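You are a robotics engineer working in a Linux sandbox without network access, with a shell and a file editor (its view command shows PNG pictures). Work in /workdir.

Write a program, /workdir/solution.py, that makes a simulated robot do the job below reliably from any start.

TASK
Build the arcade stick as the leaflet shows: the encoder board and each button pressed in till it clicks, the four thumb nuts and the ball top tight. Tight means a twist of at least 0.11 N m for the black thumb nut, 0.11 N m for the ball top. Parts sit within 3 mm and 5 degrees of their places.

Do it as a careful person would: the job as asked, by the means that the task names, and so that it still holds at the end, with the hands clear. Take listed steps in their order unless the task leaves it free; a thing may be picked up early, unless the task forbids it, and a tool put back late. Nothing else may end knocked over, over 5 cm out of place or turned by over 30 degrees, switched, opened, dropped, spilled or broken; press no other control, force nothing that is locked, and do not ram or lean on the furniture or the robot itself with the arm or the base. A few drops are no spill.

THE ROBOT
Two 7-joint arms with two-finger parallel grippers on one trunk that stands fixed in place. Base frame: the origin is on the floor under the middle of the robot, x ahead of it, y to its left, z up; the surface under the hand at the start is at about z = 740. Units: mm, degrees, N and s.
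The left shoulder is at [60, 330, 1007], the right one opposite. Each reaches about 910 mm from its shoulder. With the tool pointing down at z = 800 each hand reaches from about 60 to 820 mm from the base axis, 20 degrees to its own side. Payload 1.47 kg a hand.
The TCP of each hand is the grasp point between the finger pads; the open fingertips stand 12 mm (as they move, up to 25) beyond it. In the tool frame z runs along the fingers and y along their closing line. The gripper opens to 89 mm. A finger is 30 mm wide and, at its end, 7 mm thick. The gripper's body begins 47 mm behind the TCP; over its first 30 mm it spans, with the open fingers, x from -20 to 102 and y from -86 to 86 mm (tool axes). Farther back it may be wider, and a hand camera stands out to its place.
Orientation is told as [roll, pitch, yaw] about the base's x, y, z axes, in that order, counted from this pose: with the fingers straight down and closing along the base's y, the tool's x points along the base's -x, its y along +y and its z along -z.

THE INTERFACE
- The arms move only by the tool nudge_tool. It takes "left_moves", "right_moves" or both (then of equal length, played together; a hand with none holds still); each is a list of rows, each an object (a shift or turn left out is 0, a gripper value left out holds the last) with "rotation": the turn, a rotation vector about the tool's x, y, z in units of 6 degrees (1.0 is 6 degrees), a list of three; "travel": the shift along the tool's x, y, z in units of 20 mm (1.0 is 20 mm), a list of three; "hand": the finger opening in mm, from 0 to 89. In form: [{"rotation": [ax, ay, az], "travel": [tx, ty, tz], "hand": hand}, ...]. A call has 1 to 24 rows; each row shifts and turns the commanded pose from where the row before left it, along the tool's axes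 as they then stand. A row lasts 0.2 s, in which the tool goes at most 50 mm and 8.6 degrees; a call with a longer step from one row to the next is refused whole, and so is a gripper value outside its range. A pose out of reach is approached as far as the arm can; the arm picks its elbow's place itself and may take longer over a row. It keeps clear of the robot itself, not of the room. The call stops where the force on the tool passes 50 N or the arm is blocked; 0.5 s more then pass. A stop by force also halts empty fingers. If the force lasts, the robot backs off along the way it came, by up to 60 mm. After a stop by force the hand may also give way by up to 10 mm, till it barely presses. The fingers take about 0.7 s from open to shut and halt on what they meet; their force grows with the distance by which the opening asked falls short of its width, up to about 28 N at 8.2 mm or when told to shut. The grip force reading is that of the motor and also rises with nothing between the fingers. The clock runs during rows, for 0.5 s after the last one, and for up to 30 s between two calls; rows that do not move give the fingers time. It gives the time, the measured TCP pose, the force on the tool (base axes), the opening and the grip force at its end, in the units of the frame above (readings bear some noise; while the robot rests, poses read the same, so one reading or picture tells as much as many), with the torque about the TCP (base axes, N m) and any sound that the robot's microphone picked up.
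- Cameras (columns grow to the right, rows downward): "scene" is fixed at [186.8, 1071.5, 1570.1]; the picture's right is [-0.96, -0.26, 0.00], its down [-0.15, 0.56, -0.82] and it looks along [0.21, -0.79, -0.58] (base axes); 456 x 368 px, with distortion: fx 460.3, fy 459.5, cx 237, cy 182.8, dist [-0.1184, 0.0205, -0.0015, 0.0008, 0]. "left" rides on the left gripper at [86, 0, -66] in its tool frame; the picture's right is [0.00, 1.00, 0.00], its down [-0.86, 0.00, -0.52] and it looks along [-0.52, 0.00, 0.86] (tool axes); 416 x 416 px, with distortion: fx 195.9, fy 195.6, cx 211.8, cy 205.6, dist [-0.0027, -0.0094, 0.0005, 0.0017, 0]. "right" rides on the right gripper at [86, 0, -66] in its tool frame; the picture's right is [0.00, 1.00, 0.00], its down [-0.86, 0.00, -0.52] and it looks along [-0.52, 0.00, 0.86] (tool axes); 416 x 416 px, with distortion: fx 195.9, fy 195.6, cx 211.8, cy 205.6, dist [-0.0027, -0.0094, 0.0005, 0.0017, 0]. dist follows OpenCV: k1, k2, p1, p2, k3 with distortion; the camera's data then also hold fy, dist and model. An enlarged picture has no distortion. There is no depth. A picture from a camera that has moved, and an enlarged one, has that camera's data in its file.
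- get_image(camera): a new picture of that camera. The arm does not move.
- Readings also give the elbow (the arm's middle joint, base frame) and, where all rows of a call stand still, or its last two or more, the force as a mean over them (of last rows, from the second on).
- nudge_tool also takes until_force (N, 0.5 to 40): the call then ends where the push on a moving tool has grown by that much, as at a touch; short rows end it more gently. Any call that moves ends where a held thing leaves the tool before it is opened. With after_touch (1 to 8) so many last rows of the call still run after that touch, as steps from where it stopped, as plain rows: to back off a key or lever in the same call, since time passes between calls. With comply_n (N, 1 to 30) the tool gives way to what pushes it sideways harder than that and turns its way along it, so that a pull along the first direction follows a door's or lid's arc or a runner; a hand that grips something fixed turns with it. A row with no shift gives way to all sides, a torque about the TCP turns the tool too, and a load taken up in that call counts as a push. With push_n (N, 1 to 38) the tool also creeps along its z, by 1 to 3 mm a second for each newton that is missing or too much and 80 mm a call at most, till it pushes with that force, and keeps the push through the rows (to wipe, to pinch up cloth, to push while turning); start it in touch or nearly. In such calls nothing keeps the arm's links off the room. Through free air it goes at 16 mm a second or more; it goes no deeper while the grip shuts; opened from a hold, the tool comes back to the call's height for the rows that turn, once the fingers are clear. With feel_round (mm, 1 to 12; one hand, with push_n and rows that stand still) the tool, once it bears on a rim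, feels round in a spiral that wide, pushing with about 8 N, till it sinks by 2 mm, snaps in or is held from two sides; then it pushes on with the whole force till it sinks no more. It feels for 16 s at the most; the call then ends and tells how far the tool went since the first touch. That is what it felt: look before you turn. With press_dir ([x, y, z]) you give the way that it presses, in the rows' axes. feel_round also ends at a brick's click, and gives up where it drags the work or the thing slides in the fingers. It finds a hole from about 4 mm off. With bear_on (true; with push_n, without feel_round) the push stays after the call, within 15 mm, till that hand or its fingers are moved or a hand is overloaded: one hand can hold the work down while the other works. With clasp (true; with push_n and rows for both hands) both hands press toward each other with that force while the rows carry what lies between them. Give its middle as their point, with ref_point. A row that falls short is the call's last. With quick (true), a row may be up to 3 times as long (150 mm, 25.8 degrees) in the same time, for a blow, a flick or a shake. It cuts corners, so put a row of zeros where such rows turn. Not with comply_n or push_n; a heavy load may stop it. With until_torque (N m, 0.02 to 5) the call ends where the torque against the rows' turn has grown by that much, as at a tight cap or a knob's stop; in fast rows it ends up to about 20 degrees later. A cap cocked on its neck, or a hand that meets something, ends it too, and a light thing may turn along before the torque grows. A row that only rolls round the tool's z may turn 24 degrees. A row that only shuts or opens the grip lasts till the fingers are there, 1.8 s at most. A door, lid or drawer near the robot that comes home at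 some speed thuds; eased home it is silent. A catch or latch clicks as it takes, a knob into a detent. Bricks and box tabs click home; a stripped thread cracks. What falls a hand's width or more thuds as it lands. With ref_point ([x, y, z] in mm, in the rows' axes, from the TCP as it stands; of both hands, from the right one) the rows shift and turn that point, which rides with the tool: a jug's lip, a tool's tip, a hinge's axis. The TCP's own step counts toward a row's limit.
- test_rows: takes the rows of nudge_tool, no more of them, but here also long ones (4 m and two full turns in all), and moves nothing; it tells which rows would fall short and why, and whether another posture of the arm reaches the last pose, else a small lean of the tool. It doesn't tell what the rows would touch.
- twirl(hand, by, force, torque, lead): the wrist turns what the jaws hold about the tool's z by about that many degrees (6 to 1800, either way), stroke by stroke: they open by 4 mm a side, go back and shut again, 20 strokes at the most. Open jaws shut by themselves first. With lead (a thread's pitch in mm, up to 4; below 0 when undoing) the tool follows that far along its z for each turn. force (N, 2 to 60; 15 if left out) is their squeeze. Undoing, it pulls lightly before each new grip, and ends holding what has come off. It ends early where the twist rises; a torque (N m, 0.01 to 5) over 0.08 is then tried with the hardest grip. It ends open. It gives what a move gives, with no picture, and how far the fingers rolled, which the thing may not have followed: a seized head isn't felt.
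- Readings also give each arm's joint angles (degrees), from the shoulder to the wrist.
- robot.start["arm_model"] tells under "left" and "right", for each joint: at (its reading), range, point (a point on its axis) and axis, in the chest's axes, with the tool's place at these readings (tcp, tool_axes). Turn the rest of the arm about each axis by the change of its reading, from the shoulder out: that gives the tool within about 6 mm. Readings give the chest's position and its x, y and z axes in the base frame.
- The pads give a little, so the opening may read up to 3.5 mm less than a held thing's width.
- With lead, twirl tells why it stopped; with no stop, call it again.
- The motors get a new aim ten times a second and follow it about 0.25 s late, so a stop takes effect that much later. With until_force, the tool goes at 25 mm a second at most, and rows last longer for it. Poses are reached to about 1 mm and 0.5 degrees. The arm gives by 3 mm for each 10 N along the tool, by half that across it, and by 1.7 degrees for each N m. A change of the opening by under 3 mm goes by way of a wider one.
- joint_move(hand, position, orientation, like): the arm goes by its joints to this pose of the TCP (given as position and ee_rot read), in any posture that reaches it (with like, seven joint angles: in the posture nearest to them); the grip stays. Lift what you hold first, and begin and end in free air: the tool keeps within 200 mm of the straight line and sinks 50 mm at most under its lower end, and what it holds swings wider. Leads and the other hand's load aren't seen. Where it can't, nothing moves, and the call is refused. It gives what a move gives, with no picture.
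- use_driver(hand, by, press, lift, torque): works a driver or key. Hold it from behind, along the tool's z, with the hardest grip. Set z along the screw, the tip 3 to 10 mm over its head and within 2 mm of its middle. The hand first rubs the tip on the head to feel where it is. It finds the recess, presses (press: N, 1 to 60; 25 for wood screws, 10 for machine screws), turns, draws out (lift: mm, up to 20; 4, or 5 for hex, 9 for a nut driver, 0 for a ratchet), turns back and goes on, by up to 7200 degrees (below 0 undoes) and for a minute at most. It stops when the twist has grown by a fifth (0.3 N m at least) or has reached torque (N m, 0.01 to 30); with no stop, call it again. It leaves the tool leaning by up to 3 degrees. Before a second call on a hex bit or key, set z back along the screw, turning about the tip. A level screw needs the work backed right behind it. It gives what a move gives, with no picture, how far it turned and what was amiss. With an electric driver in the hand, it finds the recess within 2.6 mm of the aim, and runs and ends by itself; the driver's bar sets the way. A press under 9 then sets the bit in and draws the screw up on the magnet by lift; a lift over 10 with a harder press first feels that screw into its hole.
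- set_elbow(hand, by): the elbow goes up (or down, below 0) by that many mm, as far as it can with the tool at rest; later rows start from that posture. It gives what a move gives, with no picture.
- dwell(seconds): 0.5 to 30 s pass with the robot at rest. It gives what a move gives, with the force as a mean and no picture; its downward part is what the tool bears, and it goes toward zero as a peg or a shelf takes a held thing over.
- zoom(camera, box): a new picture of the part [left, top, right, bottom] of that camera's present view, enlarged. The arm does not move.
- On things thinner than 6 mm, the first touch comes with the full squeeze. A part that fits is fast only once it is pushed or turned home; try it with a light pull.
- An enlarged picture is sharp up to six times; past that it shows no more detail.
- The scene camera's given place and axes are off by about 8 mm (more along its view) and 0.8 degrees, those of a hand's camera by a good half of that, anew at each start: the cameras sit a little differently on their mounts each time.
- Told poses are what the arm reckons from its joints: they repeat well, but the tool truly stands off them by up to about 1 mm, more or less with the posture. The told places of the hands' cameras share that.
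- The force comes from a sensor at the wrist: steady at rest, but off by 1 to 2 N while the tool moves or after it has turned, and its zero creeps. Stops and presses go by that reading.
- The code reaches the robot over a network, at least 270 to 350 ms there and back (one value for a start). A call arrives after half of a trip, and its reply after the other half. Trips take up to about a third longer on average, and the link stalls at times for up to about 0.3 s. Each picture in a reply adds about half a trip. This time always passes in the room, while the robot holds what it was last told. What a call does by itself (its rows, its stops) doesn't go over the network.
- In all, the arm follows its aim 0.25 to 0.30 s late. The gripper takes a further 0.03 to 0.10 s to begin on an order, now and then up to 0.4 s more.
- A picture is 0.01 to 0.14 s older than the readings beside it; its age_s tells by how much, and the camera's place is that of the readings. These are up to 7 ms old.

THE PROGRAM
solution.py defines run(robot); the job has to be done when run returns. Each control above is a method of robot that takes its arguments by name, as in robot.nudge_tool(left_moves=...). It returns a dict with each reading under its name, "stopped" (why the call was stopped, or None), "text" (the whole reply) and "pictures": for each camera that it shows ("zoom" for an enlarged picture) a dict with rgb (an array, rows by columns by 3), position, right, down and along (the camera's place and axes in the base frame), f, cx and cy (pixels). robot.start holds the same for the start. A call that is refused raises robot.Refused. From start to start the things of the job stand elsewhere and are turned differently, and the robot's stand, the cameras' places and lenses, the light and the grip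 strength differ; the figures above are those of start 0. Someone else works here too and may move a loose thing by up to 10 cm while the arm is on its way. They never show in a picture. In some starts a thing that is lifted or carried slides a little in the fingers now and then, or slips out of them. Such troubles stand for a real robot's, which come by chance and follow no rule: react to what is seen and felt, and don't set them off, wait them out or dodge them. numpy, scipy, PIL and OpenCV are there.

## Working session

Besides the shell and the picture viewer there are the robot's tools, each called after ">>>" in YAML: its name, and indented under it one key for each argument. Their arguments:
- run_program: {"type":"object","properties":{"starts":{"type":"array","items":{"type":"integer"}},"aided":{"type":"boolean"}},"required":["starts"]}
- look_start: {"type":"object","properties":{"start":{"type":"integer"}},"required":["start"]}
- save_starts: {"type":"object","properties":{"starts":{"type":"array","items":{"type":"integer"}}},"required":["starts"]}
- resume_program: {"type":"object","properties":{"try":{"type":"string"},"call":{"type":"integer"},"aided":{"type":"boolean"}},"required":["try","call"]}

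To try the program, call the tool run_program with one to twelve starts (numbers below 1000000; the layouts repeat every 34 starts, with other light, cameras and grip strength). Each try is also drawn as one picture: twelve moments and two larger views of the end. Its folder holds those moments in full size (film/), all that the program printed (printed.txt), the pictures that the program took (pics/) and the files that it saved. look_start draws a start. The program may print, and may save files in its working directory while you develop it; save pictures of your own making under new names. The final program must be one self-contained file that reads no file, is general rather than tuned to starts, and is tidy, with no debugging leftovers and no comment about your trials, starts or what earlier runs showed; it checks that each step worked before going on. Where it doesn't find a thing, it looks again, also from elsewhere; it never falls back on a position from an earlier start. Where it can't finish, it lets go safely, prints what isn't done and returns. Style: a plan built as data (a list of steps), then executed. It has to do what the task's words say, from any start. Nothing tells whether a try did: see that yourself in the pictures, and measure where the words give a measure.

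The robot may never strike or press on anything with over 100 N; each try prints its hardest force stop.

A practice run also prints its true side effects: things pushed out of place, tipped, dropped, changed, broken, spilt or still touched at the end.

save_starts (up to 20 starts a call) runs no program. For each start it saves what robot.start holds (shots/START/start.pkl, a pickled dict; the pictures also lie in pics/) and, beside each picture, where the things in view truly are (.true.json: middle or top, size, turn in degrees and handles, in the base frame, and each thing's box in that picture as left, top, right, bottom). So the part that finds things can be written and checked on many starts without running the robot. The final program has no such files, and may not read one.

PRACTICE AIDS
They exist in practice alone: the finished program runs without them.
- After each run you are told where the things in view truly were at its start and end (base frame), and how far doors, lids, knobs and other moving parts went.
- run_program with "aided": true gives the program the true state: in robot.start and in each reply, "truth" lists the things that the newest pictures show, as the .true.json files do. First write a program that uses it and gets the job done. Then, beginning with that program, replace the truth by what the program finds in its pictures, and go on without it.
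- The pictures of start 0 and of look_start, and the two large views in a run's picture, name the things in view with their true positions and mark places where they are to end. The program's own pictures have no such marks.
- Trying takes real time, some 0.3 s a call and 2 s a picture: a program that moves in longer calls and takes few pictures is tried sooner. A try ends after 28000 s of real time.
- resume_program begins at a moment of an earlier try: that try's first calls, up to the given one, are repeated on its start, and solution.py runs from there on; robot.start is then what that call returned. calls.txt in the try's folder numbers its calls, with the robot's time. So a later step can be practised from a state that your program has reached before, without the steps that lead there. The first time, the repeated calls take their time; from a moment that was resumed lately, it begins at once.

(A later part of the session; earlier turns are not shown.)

View /workdir/my/v.png

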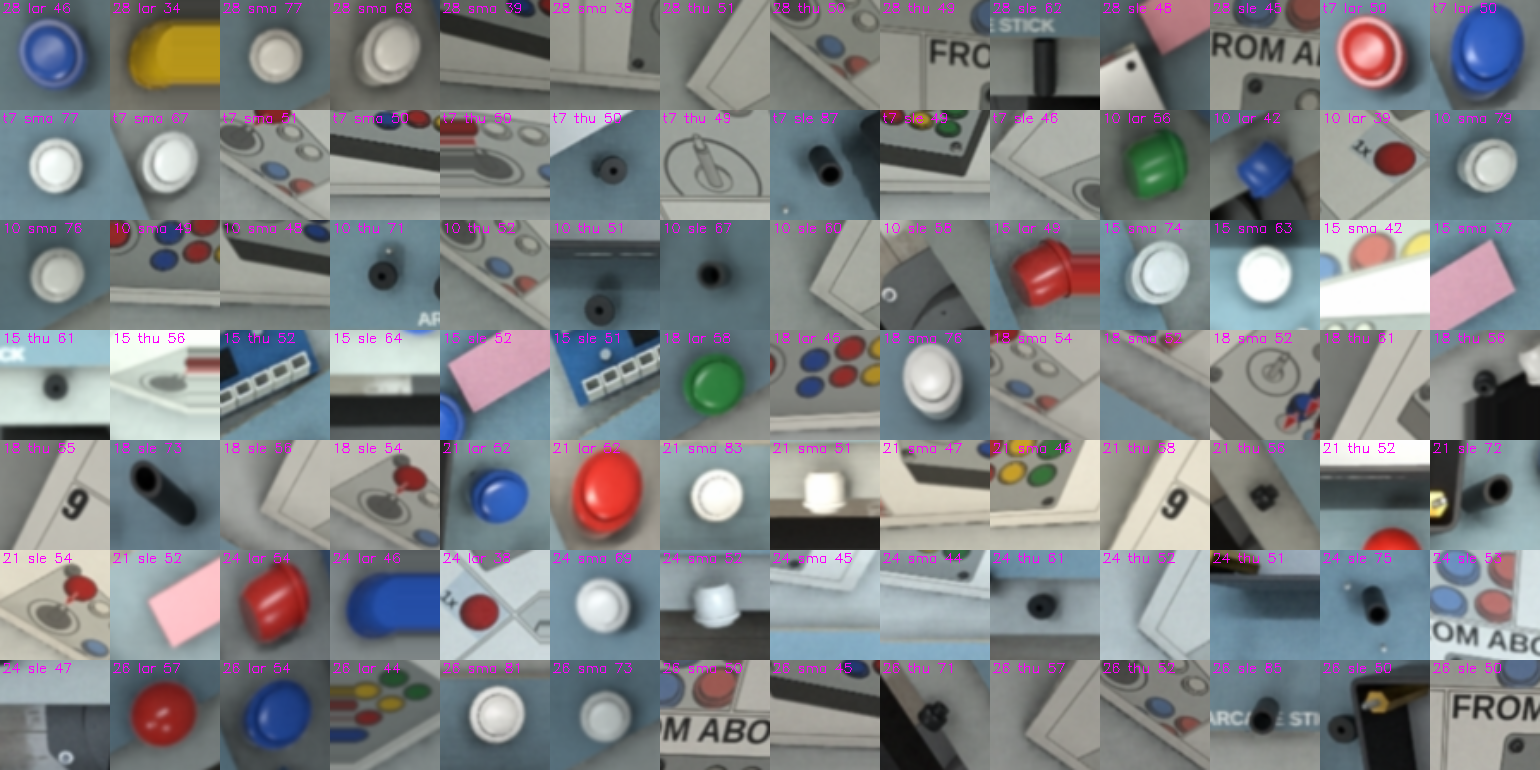

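```bash
cd /workdir && ls && wc -l src/* && cat build.sh && cat src/00_head.py src/05_kit.py src/10_geom.py src/15_kinds.py
```

```text
__pycache__
build.sh
dev.py
ds.py
mont.py
my
pics
runs
shots
solution.py
src
start0
v.py
x1.py
x2.py
x_clasp.py
x_data.py
x_rest.py
xbase.py
xlib.py
   10 src/00_head.py
    8 src/05_kit.py
  114 src/10_geom.py
   93 src/15_kinds.py
   92 src/20_view.py
   70 src/25_find.py
  156 src/30_know.py
  140 src/40_arm.py
   41 src/45_room.py
  724 total
#!/bin/bash
# usage: build.sh [extra files]  -> solution.py
cd /workdir; cat src/[0-9]*.py "$@" > solution.py; python3 -m py_compile solution.py
"""Builds the arcade stick kit with the two-armed robot."""
import copy
import itertools
from dataclasses import dataclass, field, replace
from functools import cache, cached_property

import cv2
import numpy as np
from scipy.optimize import least_squares
from scipy.spatial.transform import Rotation

# ---------------------------------------------------------------- the kit (mm)
# The case's frame lies in the middle of its rim, with y toward the lever's end.
# The panel's frame lies on its top face and has the case's axes once it is fitted.

CASE_HALF = (85.0, 130.0)
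CASE_HEIGHT = 54.0
MAT_THICKNESS = 11.0

# ---------------------------------------------------------------- geometry

X, Y, Z = np.eye(3)
TOOL_DOWN = np.diag([-1.0, 1.0, -1.0])


def vec(*values):
    return np.array(values, float)


def norm(v):
    return np.sqrt(np.einsum("...i,...i", v, v))


def unit(v):
    return v / np.maximum(norm(v), 1e-9)[..., None]


def turn(rotvec):
    """Rotation matrix of a rotation vector in degrees."""
    return cv2.Rodrigues(np.radians(np.asarray(rotvec, float)))[0]


def turn_of(matrix):
    return Rotation.from_matrix(matrix).as_rotvec(degrees=True)


def angle(a, b):
    return np.degrees(np.arccos(np.clip(unit(a) @ unit(b), -1, 1)))


def swing(a, b):
    """The least rotation that takes the direction a to b."""
    axis = np.cross(a, b)
    if norm(axis) < 1e-6:
        axis = np.cross(a, Y if abs(unit(a)[1]) < 0.9 else X)
    return turn(unit(axis) * angle(a, b))


def heading(v):
    return np.degrees(np.arctan2(v[1], v[0]))


def wrap(degrees, period=360):
    return (degrees + period / 2) % period - period / 2


def down(yaw, lean=0.0):
    """Tool axes with the fingers down; a lean above 0 lifts the camera's side."""
    return turn(Z * yaw) @ TOOL_DOWN @ turn(Y * lean)


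@dataclass(eq=False)
class Pose:
    p: np.ndarray
    R: np.ndarray = field(default_factory=lambda: np.eye(3))

    def __call__(self, points):
        return np.asarray(points, float) @ self.R.T + self.p

    def __matmul__(self, other):
        return Pose(self(other.p), self.R @ other.R)

    def __add__(self, shift):
        return Pose(self.p + shift, self.R)

    @property
    def inv(self):
        return Pose(-self.R.T @ self.p, self.R.T)

    @property
    def axis(self):
        return self.R[:, 2]

    @property
    def yaw(self):
        return wrap(heading(self.R[:, 1]) - 90)

    def varied(self, change):
        """Shifted by change[:3] and turned about its own origin by change[3:]."""
        return Pose(self.p + change[:3], turn(change[3:]) @ self.R)

    def turned(self, rotation, pivot):
        return Pose(pivot + rotation @ (self.p - pivot), rotation @ self.R)


def circle(x, y, z, radius, bright, count=40):
    """Edge samples (point, tangent, polarity); bright is 1 outside, -1 inside, 0 either."""
    a = np.arange(count) * 2 * np.pi / count
    c, s, one = np.cos(a), np.sin(a), np.ones(count)
    return np.column_stack([x + radius * c, y + radius * s, z * one, -s, c, 0 * one, bright * one])


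def line(start, end, count):
    """Edge samples of a straight edge of either polarity."""
    shares = (np.arange(count)[:, None] + 0.5) / max(count, 1)
    return np.column_stack([start + (end - start) * shares, np.tile(unit(end - start), (count, 1)), 0 * shares])


def corners(half_x, half_y, z=0.0):
    return vec([half_x, half_y, z], [-half_x, half_y, z], [-half_x, -half_y, z], [half_x, -half_y, z])


def rectangle(x, y, z, half_x, half_y, bright, count=20, trim=2.0):
    """Edge samples of a level rectangle, as for a circle, without its corners."""
    ends = corners(half_x, half_y) + [x, y, z]
    return np.array([[*(a + unit(b - a) * s), *unit(b - a), bright]
                     for a, b in zip(ends, np.roll(ends, -1, 0))
                     for s in np.linspace(trim, norm(b - a) - trim, count)])


def placed(edges, pose):
    return np.column_stack([pose(edges[:, :3]), edges[:, 3:6] @ pose.R.T, edges[:, 6:]])


# ---------------------------------------------------------------- the parts

@dataclass(eq=False)
class Kind:
    """A part's shape about its middle, with z up as it is fitted and y across the fingers."""
    name: str
    size: tuple
    marks: np.ndarray
    profile: tuple = ()
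    tilts: tuple = (0,)
    symmetry: int = 0
    grip_z: float = 0.0
    leans: bool = False

    @cached_property
    def hull(self):
        if self.profile:
            return np.vstack([circle(0, 0, z, radius, 0, 24)[:, :3] for radius, z in self.profile])
        return np.vstack([corners(self.size[0] / 2, self.size[1] / 2, s * self.size[2] / 2) for s in (-1, 1)])

    @cached_property
    def rests(self):
        """The poses in which it can rest on a level at height 0."""
        poses = []
        for tilt in self.tilts:
            yaws = range(0, self.symmetry, 4) if self.symmetry else range(0, 360, 15) if tilt % 180 else [0]
            for yaw in yaws:
                axes = turn(Z * yaw) @ turn(Y * tilt)
                poses.append(Pose(-Z * (self.hull @ axes[2]).min(), axes))
        return poses

    def edges(self, view, pose):
        """Its edge samples that the view can see, in its own frame."""
        if not self.profile:
            return self.marks
        eye = pose.inv(view.pose.p)
        return placed(self.outline(round(angle(eye, Z)), 1.2 ** round(np.log(norm(eye)) / np.log(1.2))),
                      Pose(np.zeros(3), turn(Z * heading(eye))))

    @cache
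    def outline(self, slant, distance):
        """The edge samples of a round part, as seen from that many degrees off its axis toward x."""
        eye = turn(Y * slant) @ Z * distance
        if self is BALL:
            radius = self.size[0] / 2
            return placed(circle(0, 0, 0, radius / np.sqrt(1 - (radius / norm(eye)) ** 2), 0, 60),
                          Pose(np.zeros(3), swing(Z, eye)))
        outline = [circle(0, 0, z, radius, 0, 36) for radius, z in self.profile]
        for (r0, z0), (r1, z1) in zip(self.profile, self.profile[1:]):
            cosine = (r0 + (r1 - r0) * (eye[2] - z0) / max(z1 - z0, 1e-3)) / max(norm(eye[:2]), 1e-3)
            for side in (-1, 1) if abs(cosine) < 1 else ():
                out = turn(Z * (heading(eye) + side * np.degrees(np.arccos(cosine))))[:, 0]
                outline.append(line(out * r0 + Z * z0, out * r1 + Z * z1, int(12 * (z1 - z0) / self.size[0])))
        outline = np.vstack(outline)
        return np.vstack([outline[self.in_the_open(outline, eye, 1)], self.marks[self.in_the_open(self.marks, eye, -0.03)]])

    def in_the_open(self, edges, eye, until):
        """Whether the sight line to each sample misses the body, up to until times its size beyond it."""
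        steps = np.linspace(-1, until, 70)[:, None, None] * max(self.size)
        points = edges[:, :3] + unit(edges[:, :3] - eye) * steps
        radii, heights = np.transpose(self.profile)
        return (norm(points[..., :2]) > np.interp(points[..., 2], heights, radii, 0, 0) - 0.15).all(0)


def rings(*circles):
    return np.vstack([circle(0, 0, z, radius, 0, count) for radius, z, count in circles])


def button(name, radius):
    profile = ((radius - 2.6, -13), (radius - 0.2, -8), (radius - 0.2, 5.3), (radius + 1.6, 5.4),
               (radius + 1.6, 8.2), (radius - 2.4, 8.3), (radius - 2.4, 12), (radius - 9, 13))
    return Kind(name, (2 * radius + 3, 2 * radius + 3, 26), rings((radius - 2.2, 9, 32), (radius - 2.6, -13, 32)),
                profile, (0, 82, 180), grip_z=4)


LARGE, SMALL = button("large button", 15), button("small button", 12)
NUT = Kind("thumb nut", (16, 16, 14), rings((2.2, 7, 12), (7.3, 7, 16), (2.2, -7, 12), (4.6, -7, 16)),
           ((4.6, -7), (4.6, -2.6), (7.9, -2.5), (7.9, 6.4), (7.3, 7)), (0, 90, 180), grip_z=-3)
SLEEVE = Kind("sleeve", (14, 14, 33), rings((5, 16.5, 20), (5, -16.5, 20)), ((7, -16.5), (7, 16.5)), (0, 90), grip_z=2)
WASHER = Kind("dust washer", (42, 42, 2), rings((7.6, 1, 14)), ((21, -1), (21, 1)), grip_z=-5)
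BALL = Kind("ball top", (34.7, 34.7, 34.7), rings((17.3, 0, 40)),
            tuple((17.3 * np.cos(a), 17.3 * np.sin(a)) for a in np.linspace(-1.5, 1.5, 7)), grip_z=-9)
LEVER = Kind("lever unit", (52, 52, 92),
             np.vstack([rectangle(0, 0, 2, 26, 26, 0, 16)] + [circle(*c, 2.6, 0, 8) for c in corners(20, 20, 2.5)]),
             symmetry=90, grip_z=-12)
BOARD = Kind("encoder board", (88, 44, 17),
             np.vstack([rectangle(0, 0, -0.8, 7, 7, 0, 6, 1), line(vec(44, -13, -1.8), vec(44, 13, -1.8), 8),
                        line(vec(-44, -13, -1.8), vec(-44, 13, -1.8), 8)]
                       + [line(vec(-38, y, 8.5), vec(38, y, 8.5), 16) for y in (-22, -15, 15, 22)]
                       + [line(vec(x, y - 3.5, 8.5), vec(x, y + 3.5, 8.5), 4) for x, y, _ in corners(38, 18.5)]),
             symmetry=180, grip_z=0, leans=True)
```

```bash
cd /workdir && cat src/20_view.py src/25_find.py src/30_know.py
```

```text
# ---------------------------------------------------------------- pictures

CAMERA = Pose(vec(86.4, 0, -66), vec([0, -0.8559, -0.5171], [1, 0, 0], [0, -0.5171, 0.8559]))


def sample(image, uv):
    """Image values at pixel places of any shape (..., 2)."""
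    flat = uv.reshape(-1, uv.shape[-2], 2).astype(np.float32)
    out = cv2.remap(image, flat, None, cv2.INTER_LINEAR, borderMode=cv2.BORDER_REPLICATE)
    return out.reshape(uv.shape[:-1] + image.shape[2:])


class View:
    """An undistorted picture with its camera's pose."""

    def __init__(self, picture, tool, opening, mount):
        self.rgb = cv2.GaussianBlur(np.asarray(picture["rgb"], np.float32), (0, 0), 0.7)
        self.gray = self.rgb.mean(axis=2)
        self.size = vec(*self.gray.shape[::-1])
        self.told_f, self.centre = picture["f"], vec(picture["cx"], picture["cy"])
        self.tool, self.opening = tool, opening
        self.set_mount(mount)

    def set_mount(self, mount):
        self.pose = self.tool @ CAMERA.varied(mount[:6])
        self.f = self.told_f * (1 + mount[6] / 100)

    def project(self, points):
        local = (points - self.pose.p) @ self.pose.R
        return local[..., :2] / np.maximum(local[..., 2:], 1.0) * self.f + self.centre

    def ray(self, uv):
        xy = (np.asarray(uv, float) - self.centre) / self.f
        return unit(np.concatenate([xy, np.ones_like(xy[..., :1])], -1) @ self.pose.R.T)

    def on_level(self, uv, z):
        ray = self.ray(uv)
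        return self.pose.p + ray * (z - self.pose.p[2]) / ray[..., 2:]

    def scale(self, point):
        """Pixels to a mm at that point."""
        return self.f / max((point - self.pose.p) @ self.pose.axis, 1.0)

    def inside(self, uv, margin=2):
        return ((uv > margin) & (uv < self.size - 1 - margin)).all(-1)

    def trace(self, edges):
        """Where edge samples lie in the picture, and their normals there."""
        uv = self.project(edges[:, :3])
        along = unit(self.project(edges[:, :3] + 0.1 * edges[:, 3:6]) - uv)
        return uv, np.column_stack([-along[:, 1], along[:, 0]])

    @cached_property
    def tones(self):
        """The picture with its shadows brightened."""
        return 16 * np.sqrt(self.rgb + 4)

    @cached_property
    def grain(self):
        return edge_grain(self.tones)


def doubled(normal):
    """A direction with its angle doubled, so that it equals its opposite."""
    return np.stack([normal[..., 0] ** 2 - normal[..., 1] ** 2, 2 * normal[..., 0] * normal[..., 1]], -1)


def edge_grain(image):
    """The doubled direction of the edges at each pixel, nearly of length 1 where they stand out of the noise."""
    slope = np.stack(np.gradient(image, axis=(1, 0)), -1)
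    strength = cv2.GaussianBlur((slope ** 2).sum((2, 3)), (0, 0), 0.8)
    return cv2.GaussianBlur(doubled(slope).sum(2), (0, 0), 0.8) / (strength + 6 * np.median(strength) + 20)[..., None]


def match_edges(view, edges, reach, image=None, least=2.0):
    """Seeks each edge sample within reach pixels: its place, its normal, and if it is seen.

    In a given gray image the edges' polarity counts; else any change of colour does.
    """
    uv, normal = view.trace(edges)
    steps = np.arange(-round(reach * 2) - 2, round(reach * 2) + 3) / 2
    profile = sample(view.tones if image is None else image, uv[:, None] + normal[:, None] * steps[:, None])
    slope = profile[:, 2:] - profile[:, :-2]
    slope = norm(slope) if image is None else slope * edges[:, 6:7]
    before, here, after, steps = slope[:, :-2], slope[:, 1:-1], slope[:, 2:], steps[2:-2]
    merit = np.where((here >= before) & (here > after), here, 0) * (1 - 0.5 * (steps / (reach + 0.5)) ** 2)
    rows, best = np.arange(len(uv)), merit.argmax(1)
    a, b, c = before[rows, best], here[rows, best], after[rows, best]
    offset = steps[best] + np.clip(0.25 * (c - a) / np.maximum(2 * b - a - c, 1e-6), -0.5, 0.5)
    return uv + normal * offset[:, None], normal, (merit[rows, best] > least) & view.inside(uv)


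# ---------------------------------------------------------------- the case

RIM = rectangle(0, 0, 0, *CASE_HALF, 1, 50, 12)
MAT_TINT = np.float32([-2.5, 1.5, 1.5])


def level_grid(low, high, z, pitch):
    xs, ys = np.arange(low[0], high[0], pitch), np.arange(low[1], high[1], pitch)
    return np.dstack(np.meshgrid(xs, ys, [z], indexing="ij"))


def ground_of(view, z, pitch):
    """A level grid over what the view shows at height z."""
    ends = view.on_level((corners(1, 1)[:, :2] + 1) * view.size / 2, z)
    return level_grid(np.maximum(ends.min(0), view.pose.p - 420) - 20, np.minimum(ends.max(0), view.pose.p + 420) + 20, z, pitch)


def faces_camera(view, edges, up=Z):
    """Whether the upright wall under each edge sample is turned toward the camera."""
    return ((view.pose.p - edges[:, :3]) * np.cross(edges[:, 3:6], up)).sum(1) > -2


def search_level(view, edges, z, yaws, pitch, image=None):
    """The level pose at height z at which the edge samples match the picture best, and its score."""
    half = int(norm(edges[:, :2]).max() / pitch) + 2
    grid = ground_of(view, z, pitch)
    uv = view.project(grid)
    if image is None:
        slope = -edge_grain(sample(view.tones, uv)) * [1, -1]
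    else:
        slope = np.dstack(np.gradient(cv2.GaussianBlur(sample(image, uv), (0, 0), 1.0)))
        slope /= norm(slope)[..., None] + 3
    slope, best = np.float32(slope * view.inside(uv)[..., None]), (None, -1.0)
    for yaw in yaws:
        turned = placed(edges, Pose(np.zeros(3), turn(Z * yaw)))
        normal = np.cross(turned[:, 3:6], Z)[:, :2]
        kernel = np.zeros((2 * half + 1, 2 * half + 1, 2), np.float32)
        cells = np.round(turned[:, :2] / pitch).astype(int) + half
        np.add.at(kernel, (cells[:, 0], cells[:, 1]), doubled(normal) if image is None else normal * turned[:, 6:7])
        score = cv2.matchTemplate(slope, kernel, cv2.TM_CCORR) / len(edges)
        if score.max() > best[1]:
            row, column = np.unravel_index(score.argmax(), score.shape)
            best = Pose(grid[row + half, column + half], turn(Z * yaw)), score.max()
    return best


def calibrate(views, case):
    """The camera's mount and the case's pose that best explain the rim in all views."""
    def moved(x):
        return case.varied(np.r_[x[7:10], 0, 0, x[10]])

    def misses(x):
        rim = moved(x)(RIM[:, :3])
        out = [x[:7] * [0.05, 0.05, 0.05, 0.5, 0.5, 0.5, 5]]
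        for view, (found, normal, seen) in zip(views, matches):
            view.set_mount(x[:7])
            out.append(((view.project(rim) - found) * normal).sum(1)[seen])
        return np.concatenate(out)

    x = np.zeros(11)
    for reach in (16, 10, 5, 2, 2):
        edges, matches = placed(RIM, moved(x)), []
        for view in views:
            view.set_mount(x[:7])
            found, normal, seen = match_edges(view, edges, reach, view.rgb @ MAT_TINT if reach > 2 else None, 4)
            matches.append((found, normal, seen & ~faces_camera(view, edges)))
        x = least_squares(misses, x, loss="cauchy", f_scale=reach / 3).x
    return x[:7], moved(x), np.mean(np.abs(misses(x)) < 0.7)


# ---------------------------------------------------------------- recognising parts

FREE = np.eye(6)
LEVEL = FREE[[0, 1, 5]]
HUES = {"red": 0, "yellow": 50, "green": 130, "blue": 222}
COLOURS = {LARGE: tuple(HUES), BALL: ("red",), SMALL: ("white", "gray"), NUT: ("black", "gray"), SLEEVE: ("black", "gray")}


@dataclass(eq=False)
class Thing:
    kind: Kind
    pose: Pose
    colour: str = ""
    score: float = 0.0

    @property
    def lowest(self):
        return self.pose(self.kind.hull)[:, 2].min()


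def doubt(thing):
    return -thing.score


def grid_of(*ranges):
    """All combinations of values; a range is 0 or (half its width, its step)."""
    axes = [np.arange(-(r[0] // r[1]), r[0] // r[1] + 1) * r[1] if r else [0.0] for r in ranges]
    return np.stack(np.meshgrid(*axes), -1).reshape(-1, len(ranges))


def best_change(views, thing, changes):
    """The thing after that one of the changes of its pose with which its edges match the views best."""
    turns = Rotation.from_rotvec(changes[:, 3:], degrees=True).as_matrix() if changes[:, 3:].any() else None
    scores = 0
    for view in views:
        edges = placed(thing.kind.edges(view, thing.pose), thing.pose)
        uv, normal = view.trace(edges)
        if turns is None:
            uv = uv + (view.project(thing.pose.p + changes[:, :3]) - view.project(thing.pose.p))[:, None]
        else:
            uv = view.project((edges[:, :3] - thing.pose.p) @ turns.transpose(0, 2, 1) + thing.pose.p + changes[:, None, :3])
        scores = scores + sample(view.grain, uv).reshape(len(uv), -1) @ doubled(normal).ravel() / len(edges)
    return replace(thing, pose=thing.pose.varied(changes[scores.argmax()]), score=scores.max() / len(views))


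def refine(views, thing, freedom, reaches=(1.6, 0.9, 0.6)):
    """Fits the thing's edges to the views along the rows of freedom; the score is the share that is found."""
    pose = thing.pose
    for reach in reaches:
        parts = []
        for view in views:
            edges, scale = placed(thing.kind.edges(view, pose), pose), view.scale(pose.p)
            found, normal, seen = match_edges(view, edges, max(1.5, reach * scale))
            trust = seen * np.clip(4 * (sample(view.grain, found) * doubled(normal)).sum(1) - 0.5, 0, 1)
            points, normal = edges[:, :3], normal / max(1.0, 0.4 * scale)
            moves = freedom[:, None, :3] + np.cross(np.radians(freedom[:, None, 3:]), points - pose.p)
            uv = view.project(points)
            parts.append((((view.project(points + moves) - uv) * normal).sum(2).T, ((found - uv) * normal).sum(1), trust))
        slopes, misses, trust = map(np.concatenate, zip(*parts))
        x = np.zeros(len(freedom))
        for slack in (3 * reach, 2 * reach, reach, reach):
            weighted = slopes.T * trust / (1 + ((misses - slopes @ x) / slack) ** 2)
            x = np.linalg.solve(weighted @ slopes + 0.02 * np.eye(len(x)), weighted @ misses)
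        shares = [np.mean(trust * np.exp(-(misses - slopes @ x) ** 2)) for slopes, misses, trust in parts]
        pose = pose.varied(x @ freedom)
    return replace(thing, pose=pose, score=(np.mean(shares) + np.min(shares)) / 2)


def in_depth(first, second, thing):
    """Finds the height and lean of a thing that fits the first view; the views may disagree a little sideways."""
    ray = unit(thing.pose.p - first.pose.p)
    across = unit(np.cross(ray, thing.pose.p - second.pose.p))
    ways = vec([*ray, 0, 0, 0], [*across, 0, 0, 0], *FREE[3:5])
    if thing.kind.leans:
        thing = best_change([first, second], thing, grid_of((30, 2), 0, (24, 4), (24, 4)) @ ways)
        thing = best_change([first, second], thing, grid_of((3, 1), (3, 1), (3, 1), 0, 0, (3, 1.5)))
        return refine([first, second], thing, FREE, (2.5, 1.6, 0.9, 0.6))
    moved = best_change([second], thing, grid_of((26, 0.7), (2, 0.25), 0, 0) @ ways)
    slack = across * ((moved.pose.p - thing.pose.p) @ across)
    second = copy.copy(second)
    second.pose += -slack
    return refine([first, second], replace(moved, pose=moved.pose + -slack), FREE[[0, 1, 2, 5]])


def recognise(views, kinds, foot, levels=(), reach=10.0):
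    """The best guess at what rests near foot. With two views, guesses that rest on one of the levels go first."""
    first, guesses = views[0], []
    step = np.clip(3 / first.scale(foot), 0.8, 1.4)
    shifts = grid_of((reach, step), (reach, step), 0, 0, 0, 0)
    for kind in kinds:
        rough = sorted((best_change([first], Thing(kind, rest + foot), shifts) for rest in kind.rests), key=doubt)
        for thing in rough[:3] + [t for t in rough[3:] if kind.profile and abs(t.pose.axis[2]) > 0.9]:
            thing = refine([first], thing, LEVEL, (2, 1))
            if len(views) == 2:
                thing = in_depth(*views, thing)
                rise = min((level - thing.lowest for level in levels), key=abs, default=99)
                if abs(rise) < 2.2 and not kind.leans:
                    thing.pose = Pose(first.on_level(first.project(thing.pose.p), thing.pose.p[2] + rise), thing.pose.R)
                elif not kind.leans:
                    thing.score *= 0.7
            guesses.append(thing)
    recognise.all = guesses
    best = min(guesses, key=doubt)
    return replace(best, colour=colour_at(first, best.pose.p, 0.42 * min(best.kind.size[:2])))


def colour_at(view, point, radius):
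    """Names the colour round a point by its richest pixels, or its tone by what lies about it."""
    uv, scale = view.project(point), view.scale(point)
    disc = np.vstack([circle(0, 0, 0, radius * share, 0, 16)[:, :2] for share in (0.4, 0.6, 0.8, 1)])
    pixels = sample(view.rgb, uv + disc * scale)
    richness = np.ptp(pixels, axis=1) / (pixels.max(1) + 25)
    if np.percentile(richness, 75) > 0.38:
        hue = cv2.cvtColor(pixels[richness >= np.median(richness)].mean(0)[None, None], cv2.COLOR_RGB2HSV)[0, 0, 0]
        return min(HUES, key=lambda name: abs(wrap(hue - HUES[name])))
    around = np.percentile(sample(view.gray, uv + circle(0, 0, 0, radius + 14, 0)[:, :2] * scale), 70)
    return ("black", "gray", "white")[np.searchsorted([0.7, 1.05], np.median(pixels) / around)]


def blobs(view, z):
    """Places at height z where something small differs from its ground."""
    grid = ground_of(view, z, 2.0)
    uv = view.project(grid)
    top = np.uint8(np.minimum(sample(view.tones, uv), 255))
    places = []
    for window, spread in ((31, 4.5), (17, 2.0)):
        odd = np.minimum(norm(np.float32(top) - cv2.medianBlur(top, window)) / 30, 1)
        odd = cv2.GaussianBlur(odd, (0, 0), spread) * view.inside(uv, 6)
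        for place in grid[(odd >= cv2.dilate(odd, np.ones((9, 9)))) & (odd > 0.22 + 0.012 * (31 - window))]:
            if all(norm(place - other) > 9 for other in places):
                places.append(place)
    return places


def small_things(view, places, level_at):
    """The buttons, nuts, sleeve and ball that the view shows at these places."""
    for place in places:
        colour = colour_at(view, place, 7)
        kinds = [kind for kind, colours in COLOURS.items() if colour in colours]
        thing = recognise([view], kinds, vec(*place[:2], level_at(place)), reach=5 if colour == "black" else 9)
        if thing.score > 0.3 and thing.colour in COLOURS[thing.kind]:
            yield thing


def large_thing(view, kind, levels):
    """The best match in the view for a part that there is only one of."""
    guesses = []
    for level in levels:
        middle = Pose(vec(*view.pose.p[:2], level + kind.size[2] / 2))
        edges = kind.edges(view, middle)
        pose, _ = search_level(view, edges, middle.p[2] + np.median(edges[:, 2]), range(0, kind.symmetry or 1, 5), 2.0)
        guesses.append(refine([view], Thing(kind, Pose(vec(*pose.p[:2], middle.p[2]), pose.R)),
                              FREE if kind.leans else LEVEL, (4, 2, 1)))
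    return min(guesses, key=doubt)
```

```bash
cd /workdir && cat src/40_arm.py src/45_room.py
```

```text
# ---------------------------------------------------------------- arms

JOINT_LOW = vec(-170, -63, -170, 28, -160, -85, -171)
JOINT_HIGH = vec(170, 110, 170, 177.5, 160, 170, 171)


class Trouble(Exception):
    """Something did not go as it should; the step may be tried again."""


def fingertip(opening):
    """How far the fingertips stand beyond the TCP: they swing on their links."""
    return np.sqrt(54.7 ** 2 - (opening / 2 - 9.5) ** 2) - 29.5


class Chain:
    """An arm's kinematics, with the elbow kept in an upright plane."""

    def __init__(self, model, chest):
        self.at, self.points, self.axes = vec(*model["at"]), chest(model["point"]), unit(model["axis"] @ chest.R.T)
        self.tool = chest @ Pose(vec(*model["tcp"]), vec(*model["tool_axes"]).T)
        self.shoulder = self.points[0]

    def forward(self, joints):
        link, points, axes = Pose(np.zeros(3)), [], []
        for point, axis, change in zip(self.points, self.axes, joints - self.at):
            points.append(link(point))
            axes.append(link.R @ axis)
            link = link @ Pose(np.zeros(3)).turned(turn(axis * change), point)
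        return link @ self.tool, np.array(points), np.array(axes)

    def solve(self, pose):
        """Joint angles that reach the pose with room to spare, or None."""
        if norm(pose(Z * -247) - self.shoulder) > 718:
            return None
        bearing, sense, free = heading(pose(Z * -247) - self.shoulder), np.sign(self.axes[0, 2]), [0, 1, 3, 4, 5, 6]
        joints = vec(sense * bearing, 10, 0, 120, 0, 50, sense * (180 - (pose.yaw - bearing) % 360))
        for _ in range(25):
            tool, points, axes = self.forward(joints)
            miss = np.r_[(pose.p - tool.p) / 300, cv2.Rodrigues(pose.R @ tool.R.T)[0].ravel()]
            if np.abs(miss).max() < 1e-3:
                joints[6] = wrap(joints[6])
                return joints if ((joints > JOINT_LOW) & (joints < JOINT_HIGH)).all() else None
            jacobian = np.vstack([np.cross(axes, tool.p - points).T / 300, axes.T])[:, free]
            step = np.degrees(np.linalg.solve(jacobian.T @ jacobian + 1e-3 * np.eye(6), jacobian.T @ miss))
            joints[free] += step * min(1, 25 / np.abs(step).max())
        return None


class Arm:
    """One arm with its gripper and camera."""

    def __init__(self, robot, name):
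        start = robot.start
        self.robot, self.name = robot, name
        self.chain = Chain(start["arm_model"][name], Pose(vec(*start["chest position"]), vec(*start["chest axes"]).T))
        self.side = np.sign(self.chain.shoulder[1])
        self.mount = np.zeros(7)
        self.camera_bias = np.zeros(6)
        self.note(start)
        self.aim = self.pose

    def note(self, reply):
        def reading(key):
            return np.array(reply[f"{self.name}_{key}"], float)
        attitude = Rotation.from_euler("xyz", reading("ee_rot"), degrees=True).as_matrix()
        self.pose = Pose(reading("position"), attitude @ TOOL_DOWN)
        self.force, self.torque = reading("wrist_force"), reading("wrist_torque")
        self.opening, self.joints = float(reading("gripper_width")), reading("joint angles")
        self.stopped, self.text = reply["stopped"], reply["text"]

    def call(self, control, aim=None, **arguments):
        try:
            self.note(getattr(self.robot, control)(**arguments))
        except self.robot.Refused as refusal:
            raise Trouble(f"{control} was refused: {refusal}") from None
        self.aim = self.pose if aim is None or self.stopped or norm(aim.p - self.pose.p) > 12 else aim

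    def play(self, rows, aim=None, **options):
        self.call("nudge_tool", aim, **{f"{self.name}_moves": rows}, **options)

    def move(self, *poses, step=45.0, swing_step=8.0, opening=None, **options):
        """Goes through the poses on straight lines; tells whether nothing stopped it."""
        path = [self.aim]
        for pose in poses:
            start, rotation = path[-1], turn_of(pose.R @ path[-1].R.T)
            count = int(max(1, np.ceil(norm(pose.p - start.p) / step), np.ceil(norm(rotation) / swing_step)))
            path += [start.varied(np.r_[pose.p - start.p, rotation] * k / count) for k in range(1, count + 1)]
        grip = {} if opening is None else {"hand": float(opening)}
        for first in range(0, len(path) - 1, 24):
            part = path[first:first + 25]
            changes = [a.inv @ b for a, b in zip(part, part[1:])]
            self.play([{"travel": (c.p / 20).tolist(), "rotation": (turn_of(c.R) / 6).tolist(), **grip}
                       for c in changes], part[-1], **options)
            if self.stopped:
                return False
        return True

    def swing_to(self, pose):
        """Goes by the joints, through free air."""
        joints = self.chain.solve(pose)
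        if joints is None:
            raise Trouble("a pose is out of reach")
        orientation = Rotation.from_matrix(pose.R @ TOOL_DOWN).as_euler("xyz", degrees=True)
        self.call("joint_move", pose, hand=self.name, position=pose.p.tolist(),
                  orientation=orientation.tolist(), like=joints.tolist())

    def grip(self, opening):
        self.play([{"hand": float(np.clip(opening, 0, 89))}], self.aim)

    def rest(self, seconds=0.5):
        self.call("dwell", self.aim, seconds=seconds)

    def effort(self, *poses):
        """How far the joints must go to the first of the poses; None if one cannot be reached."""
        way = []
        for pose in poses:
            joints = self.chain.solve(pose)
            if joints is None or (way and np.abs(joints - way[-1]).max() > 100):
                return None
            way.append(joints)
        return np.abs(way[0] - self.joints).max()

    def look(self, point=None, width=0.0):
        """A picture that many mm wide round the point, or of all that the fingers leave free."""
        lens = self.robot.start["pictures"][self.name]
        side = lens["rgb"].shape[1]
        middle, half = vec(side / 2, 0), side * (width or 0.28)
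        if point is not None:
            local = (self.pose @ CAMERA.varied(self.mount[:6])).inv(point)
            half = np.clip(width / 2 * lens["f"] / local[2], side / 13, side / 2)
            middle = local[:2] / local[2] * lens["f"] + [lens["cx"], lens["cy"]]
        half = int(half)
        u, v = (int(value) for value in np.clip(middle, half, side - half))
        picture = self.robot.zoom(camera=self.name, box=[u - half, v - half, u + half, v + half])["pictures"]["zoom"]
        axes = Rotation.from_matrix(np.column_stack([picture["right"], picture["down"], picture["along"]]))
        tool = Pose(vec(*picture["position"]), axes.as_matrix()) @ CAMERA.inv
        return View(picture, tool.varied(-self.camera_bias), self.opening, self.mount)


# ---------------------------------------------------------------- keeping clear

@dataclass(eq=False)
class Block:
    """An obstacle that stands on the table: a rounded box up to the height of its pose."""
    pose: Pose
    half: tuple = (0.0, 0.0)
    radius: float = 0.0

    def distance(self, points):
        local = self.pose.inv(points)
        beyond = np.abs(local[..., :2]) - self.half
        aside = norm(np.maximum(beyond, 0)) + np.minimum(beyond.max(-1), 0) - self.radius
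        above = local[..., 2]
        return np.where((aside > 0) & (above > 0), np.hypot(aside, above), np.maximum(aside, above))


def hand_points(opening):
    """Points on the outside of the fingers, and on the rest of the hand, in the tool frame."""
    half, tip = opening / 2, fingertip(opening)

    def mirrored(xs, ys, zs):
        return [(x, s * y, z) for x in xs for y in ys for z in zs for s in (-1, 1)]
    fingers = (mirrored((-15.7, -10, -5, 0, 5, 10, 15.7), (half, half + 6.5), (tip,))
               + mirrored((-15.7, 15.7), (half, half + 6.5), (tip - 12, tip - 25, tip - 38))
               + mirrored((-8, 0, 8), (half + 12.5,), (tip - 7, tip - 22, tip - 38)))
    body = (mirrored((-15, 15), (half + 18,), (tip - 42,)) + mirrored((-7, 7), (half + 32, half + 47), (tip - 55,))
            + mirrored((-30, -15, 0, 15, 30), (8, 24, 46), (-47,)) + mirrored((-64, -48), (6, 18), (-78,))
            + mirrored((70, 86, 102), (6, 17), (-56,)) + mirrored((112,), (17,), (-85,))
            + mirrored((-64, 45), (35,), (-130, -250)))
    return np.array(fingers, float), np.array(body, float)


def clearance(blocks, pose, opening):
    """The least gap between the hand and the blocks; all but the fingers count as 6 mm larger."""
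    fingers, body = hand_points(opening)
    points, margin = pose(np.vstack([fingers, body])), np.r_[np.zeros(len(fingers)), np.full(len(body), 6.0)]
    near = [b for b in blocks if norm((b.pose.p - pose.p)[:2]) - norm(b.half) - b.radius < 250]
    return min([(b.distance(points) - margin).min() for b in near], default=99.0)
```

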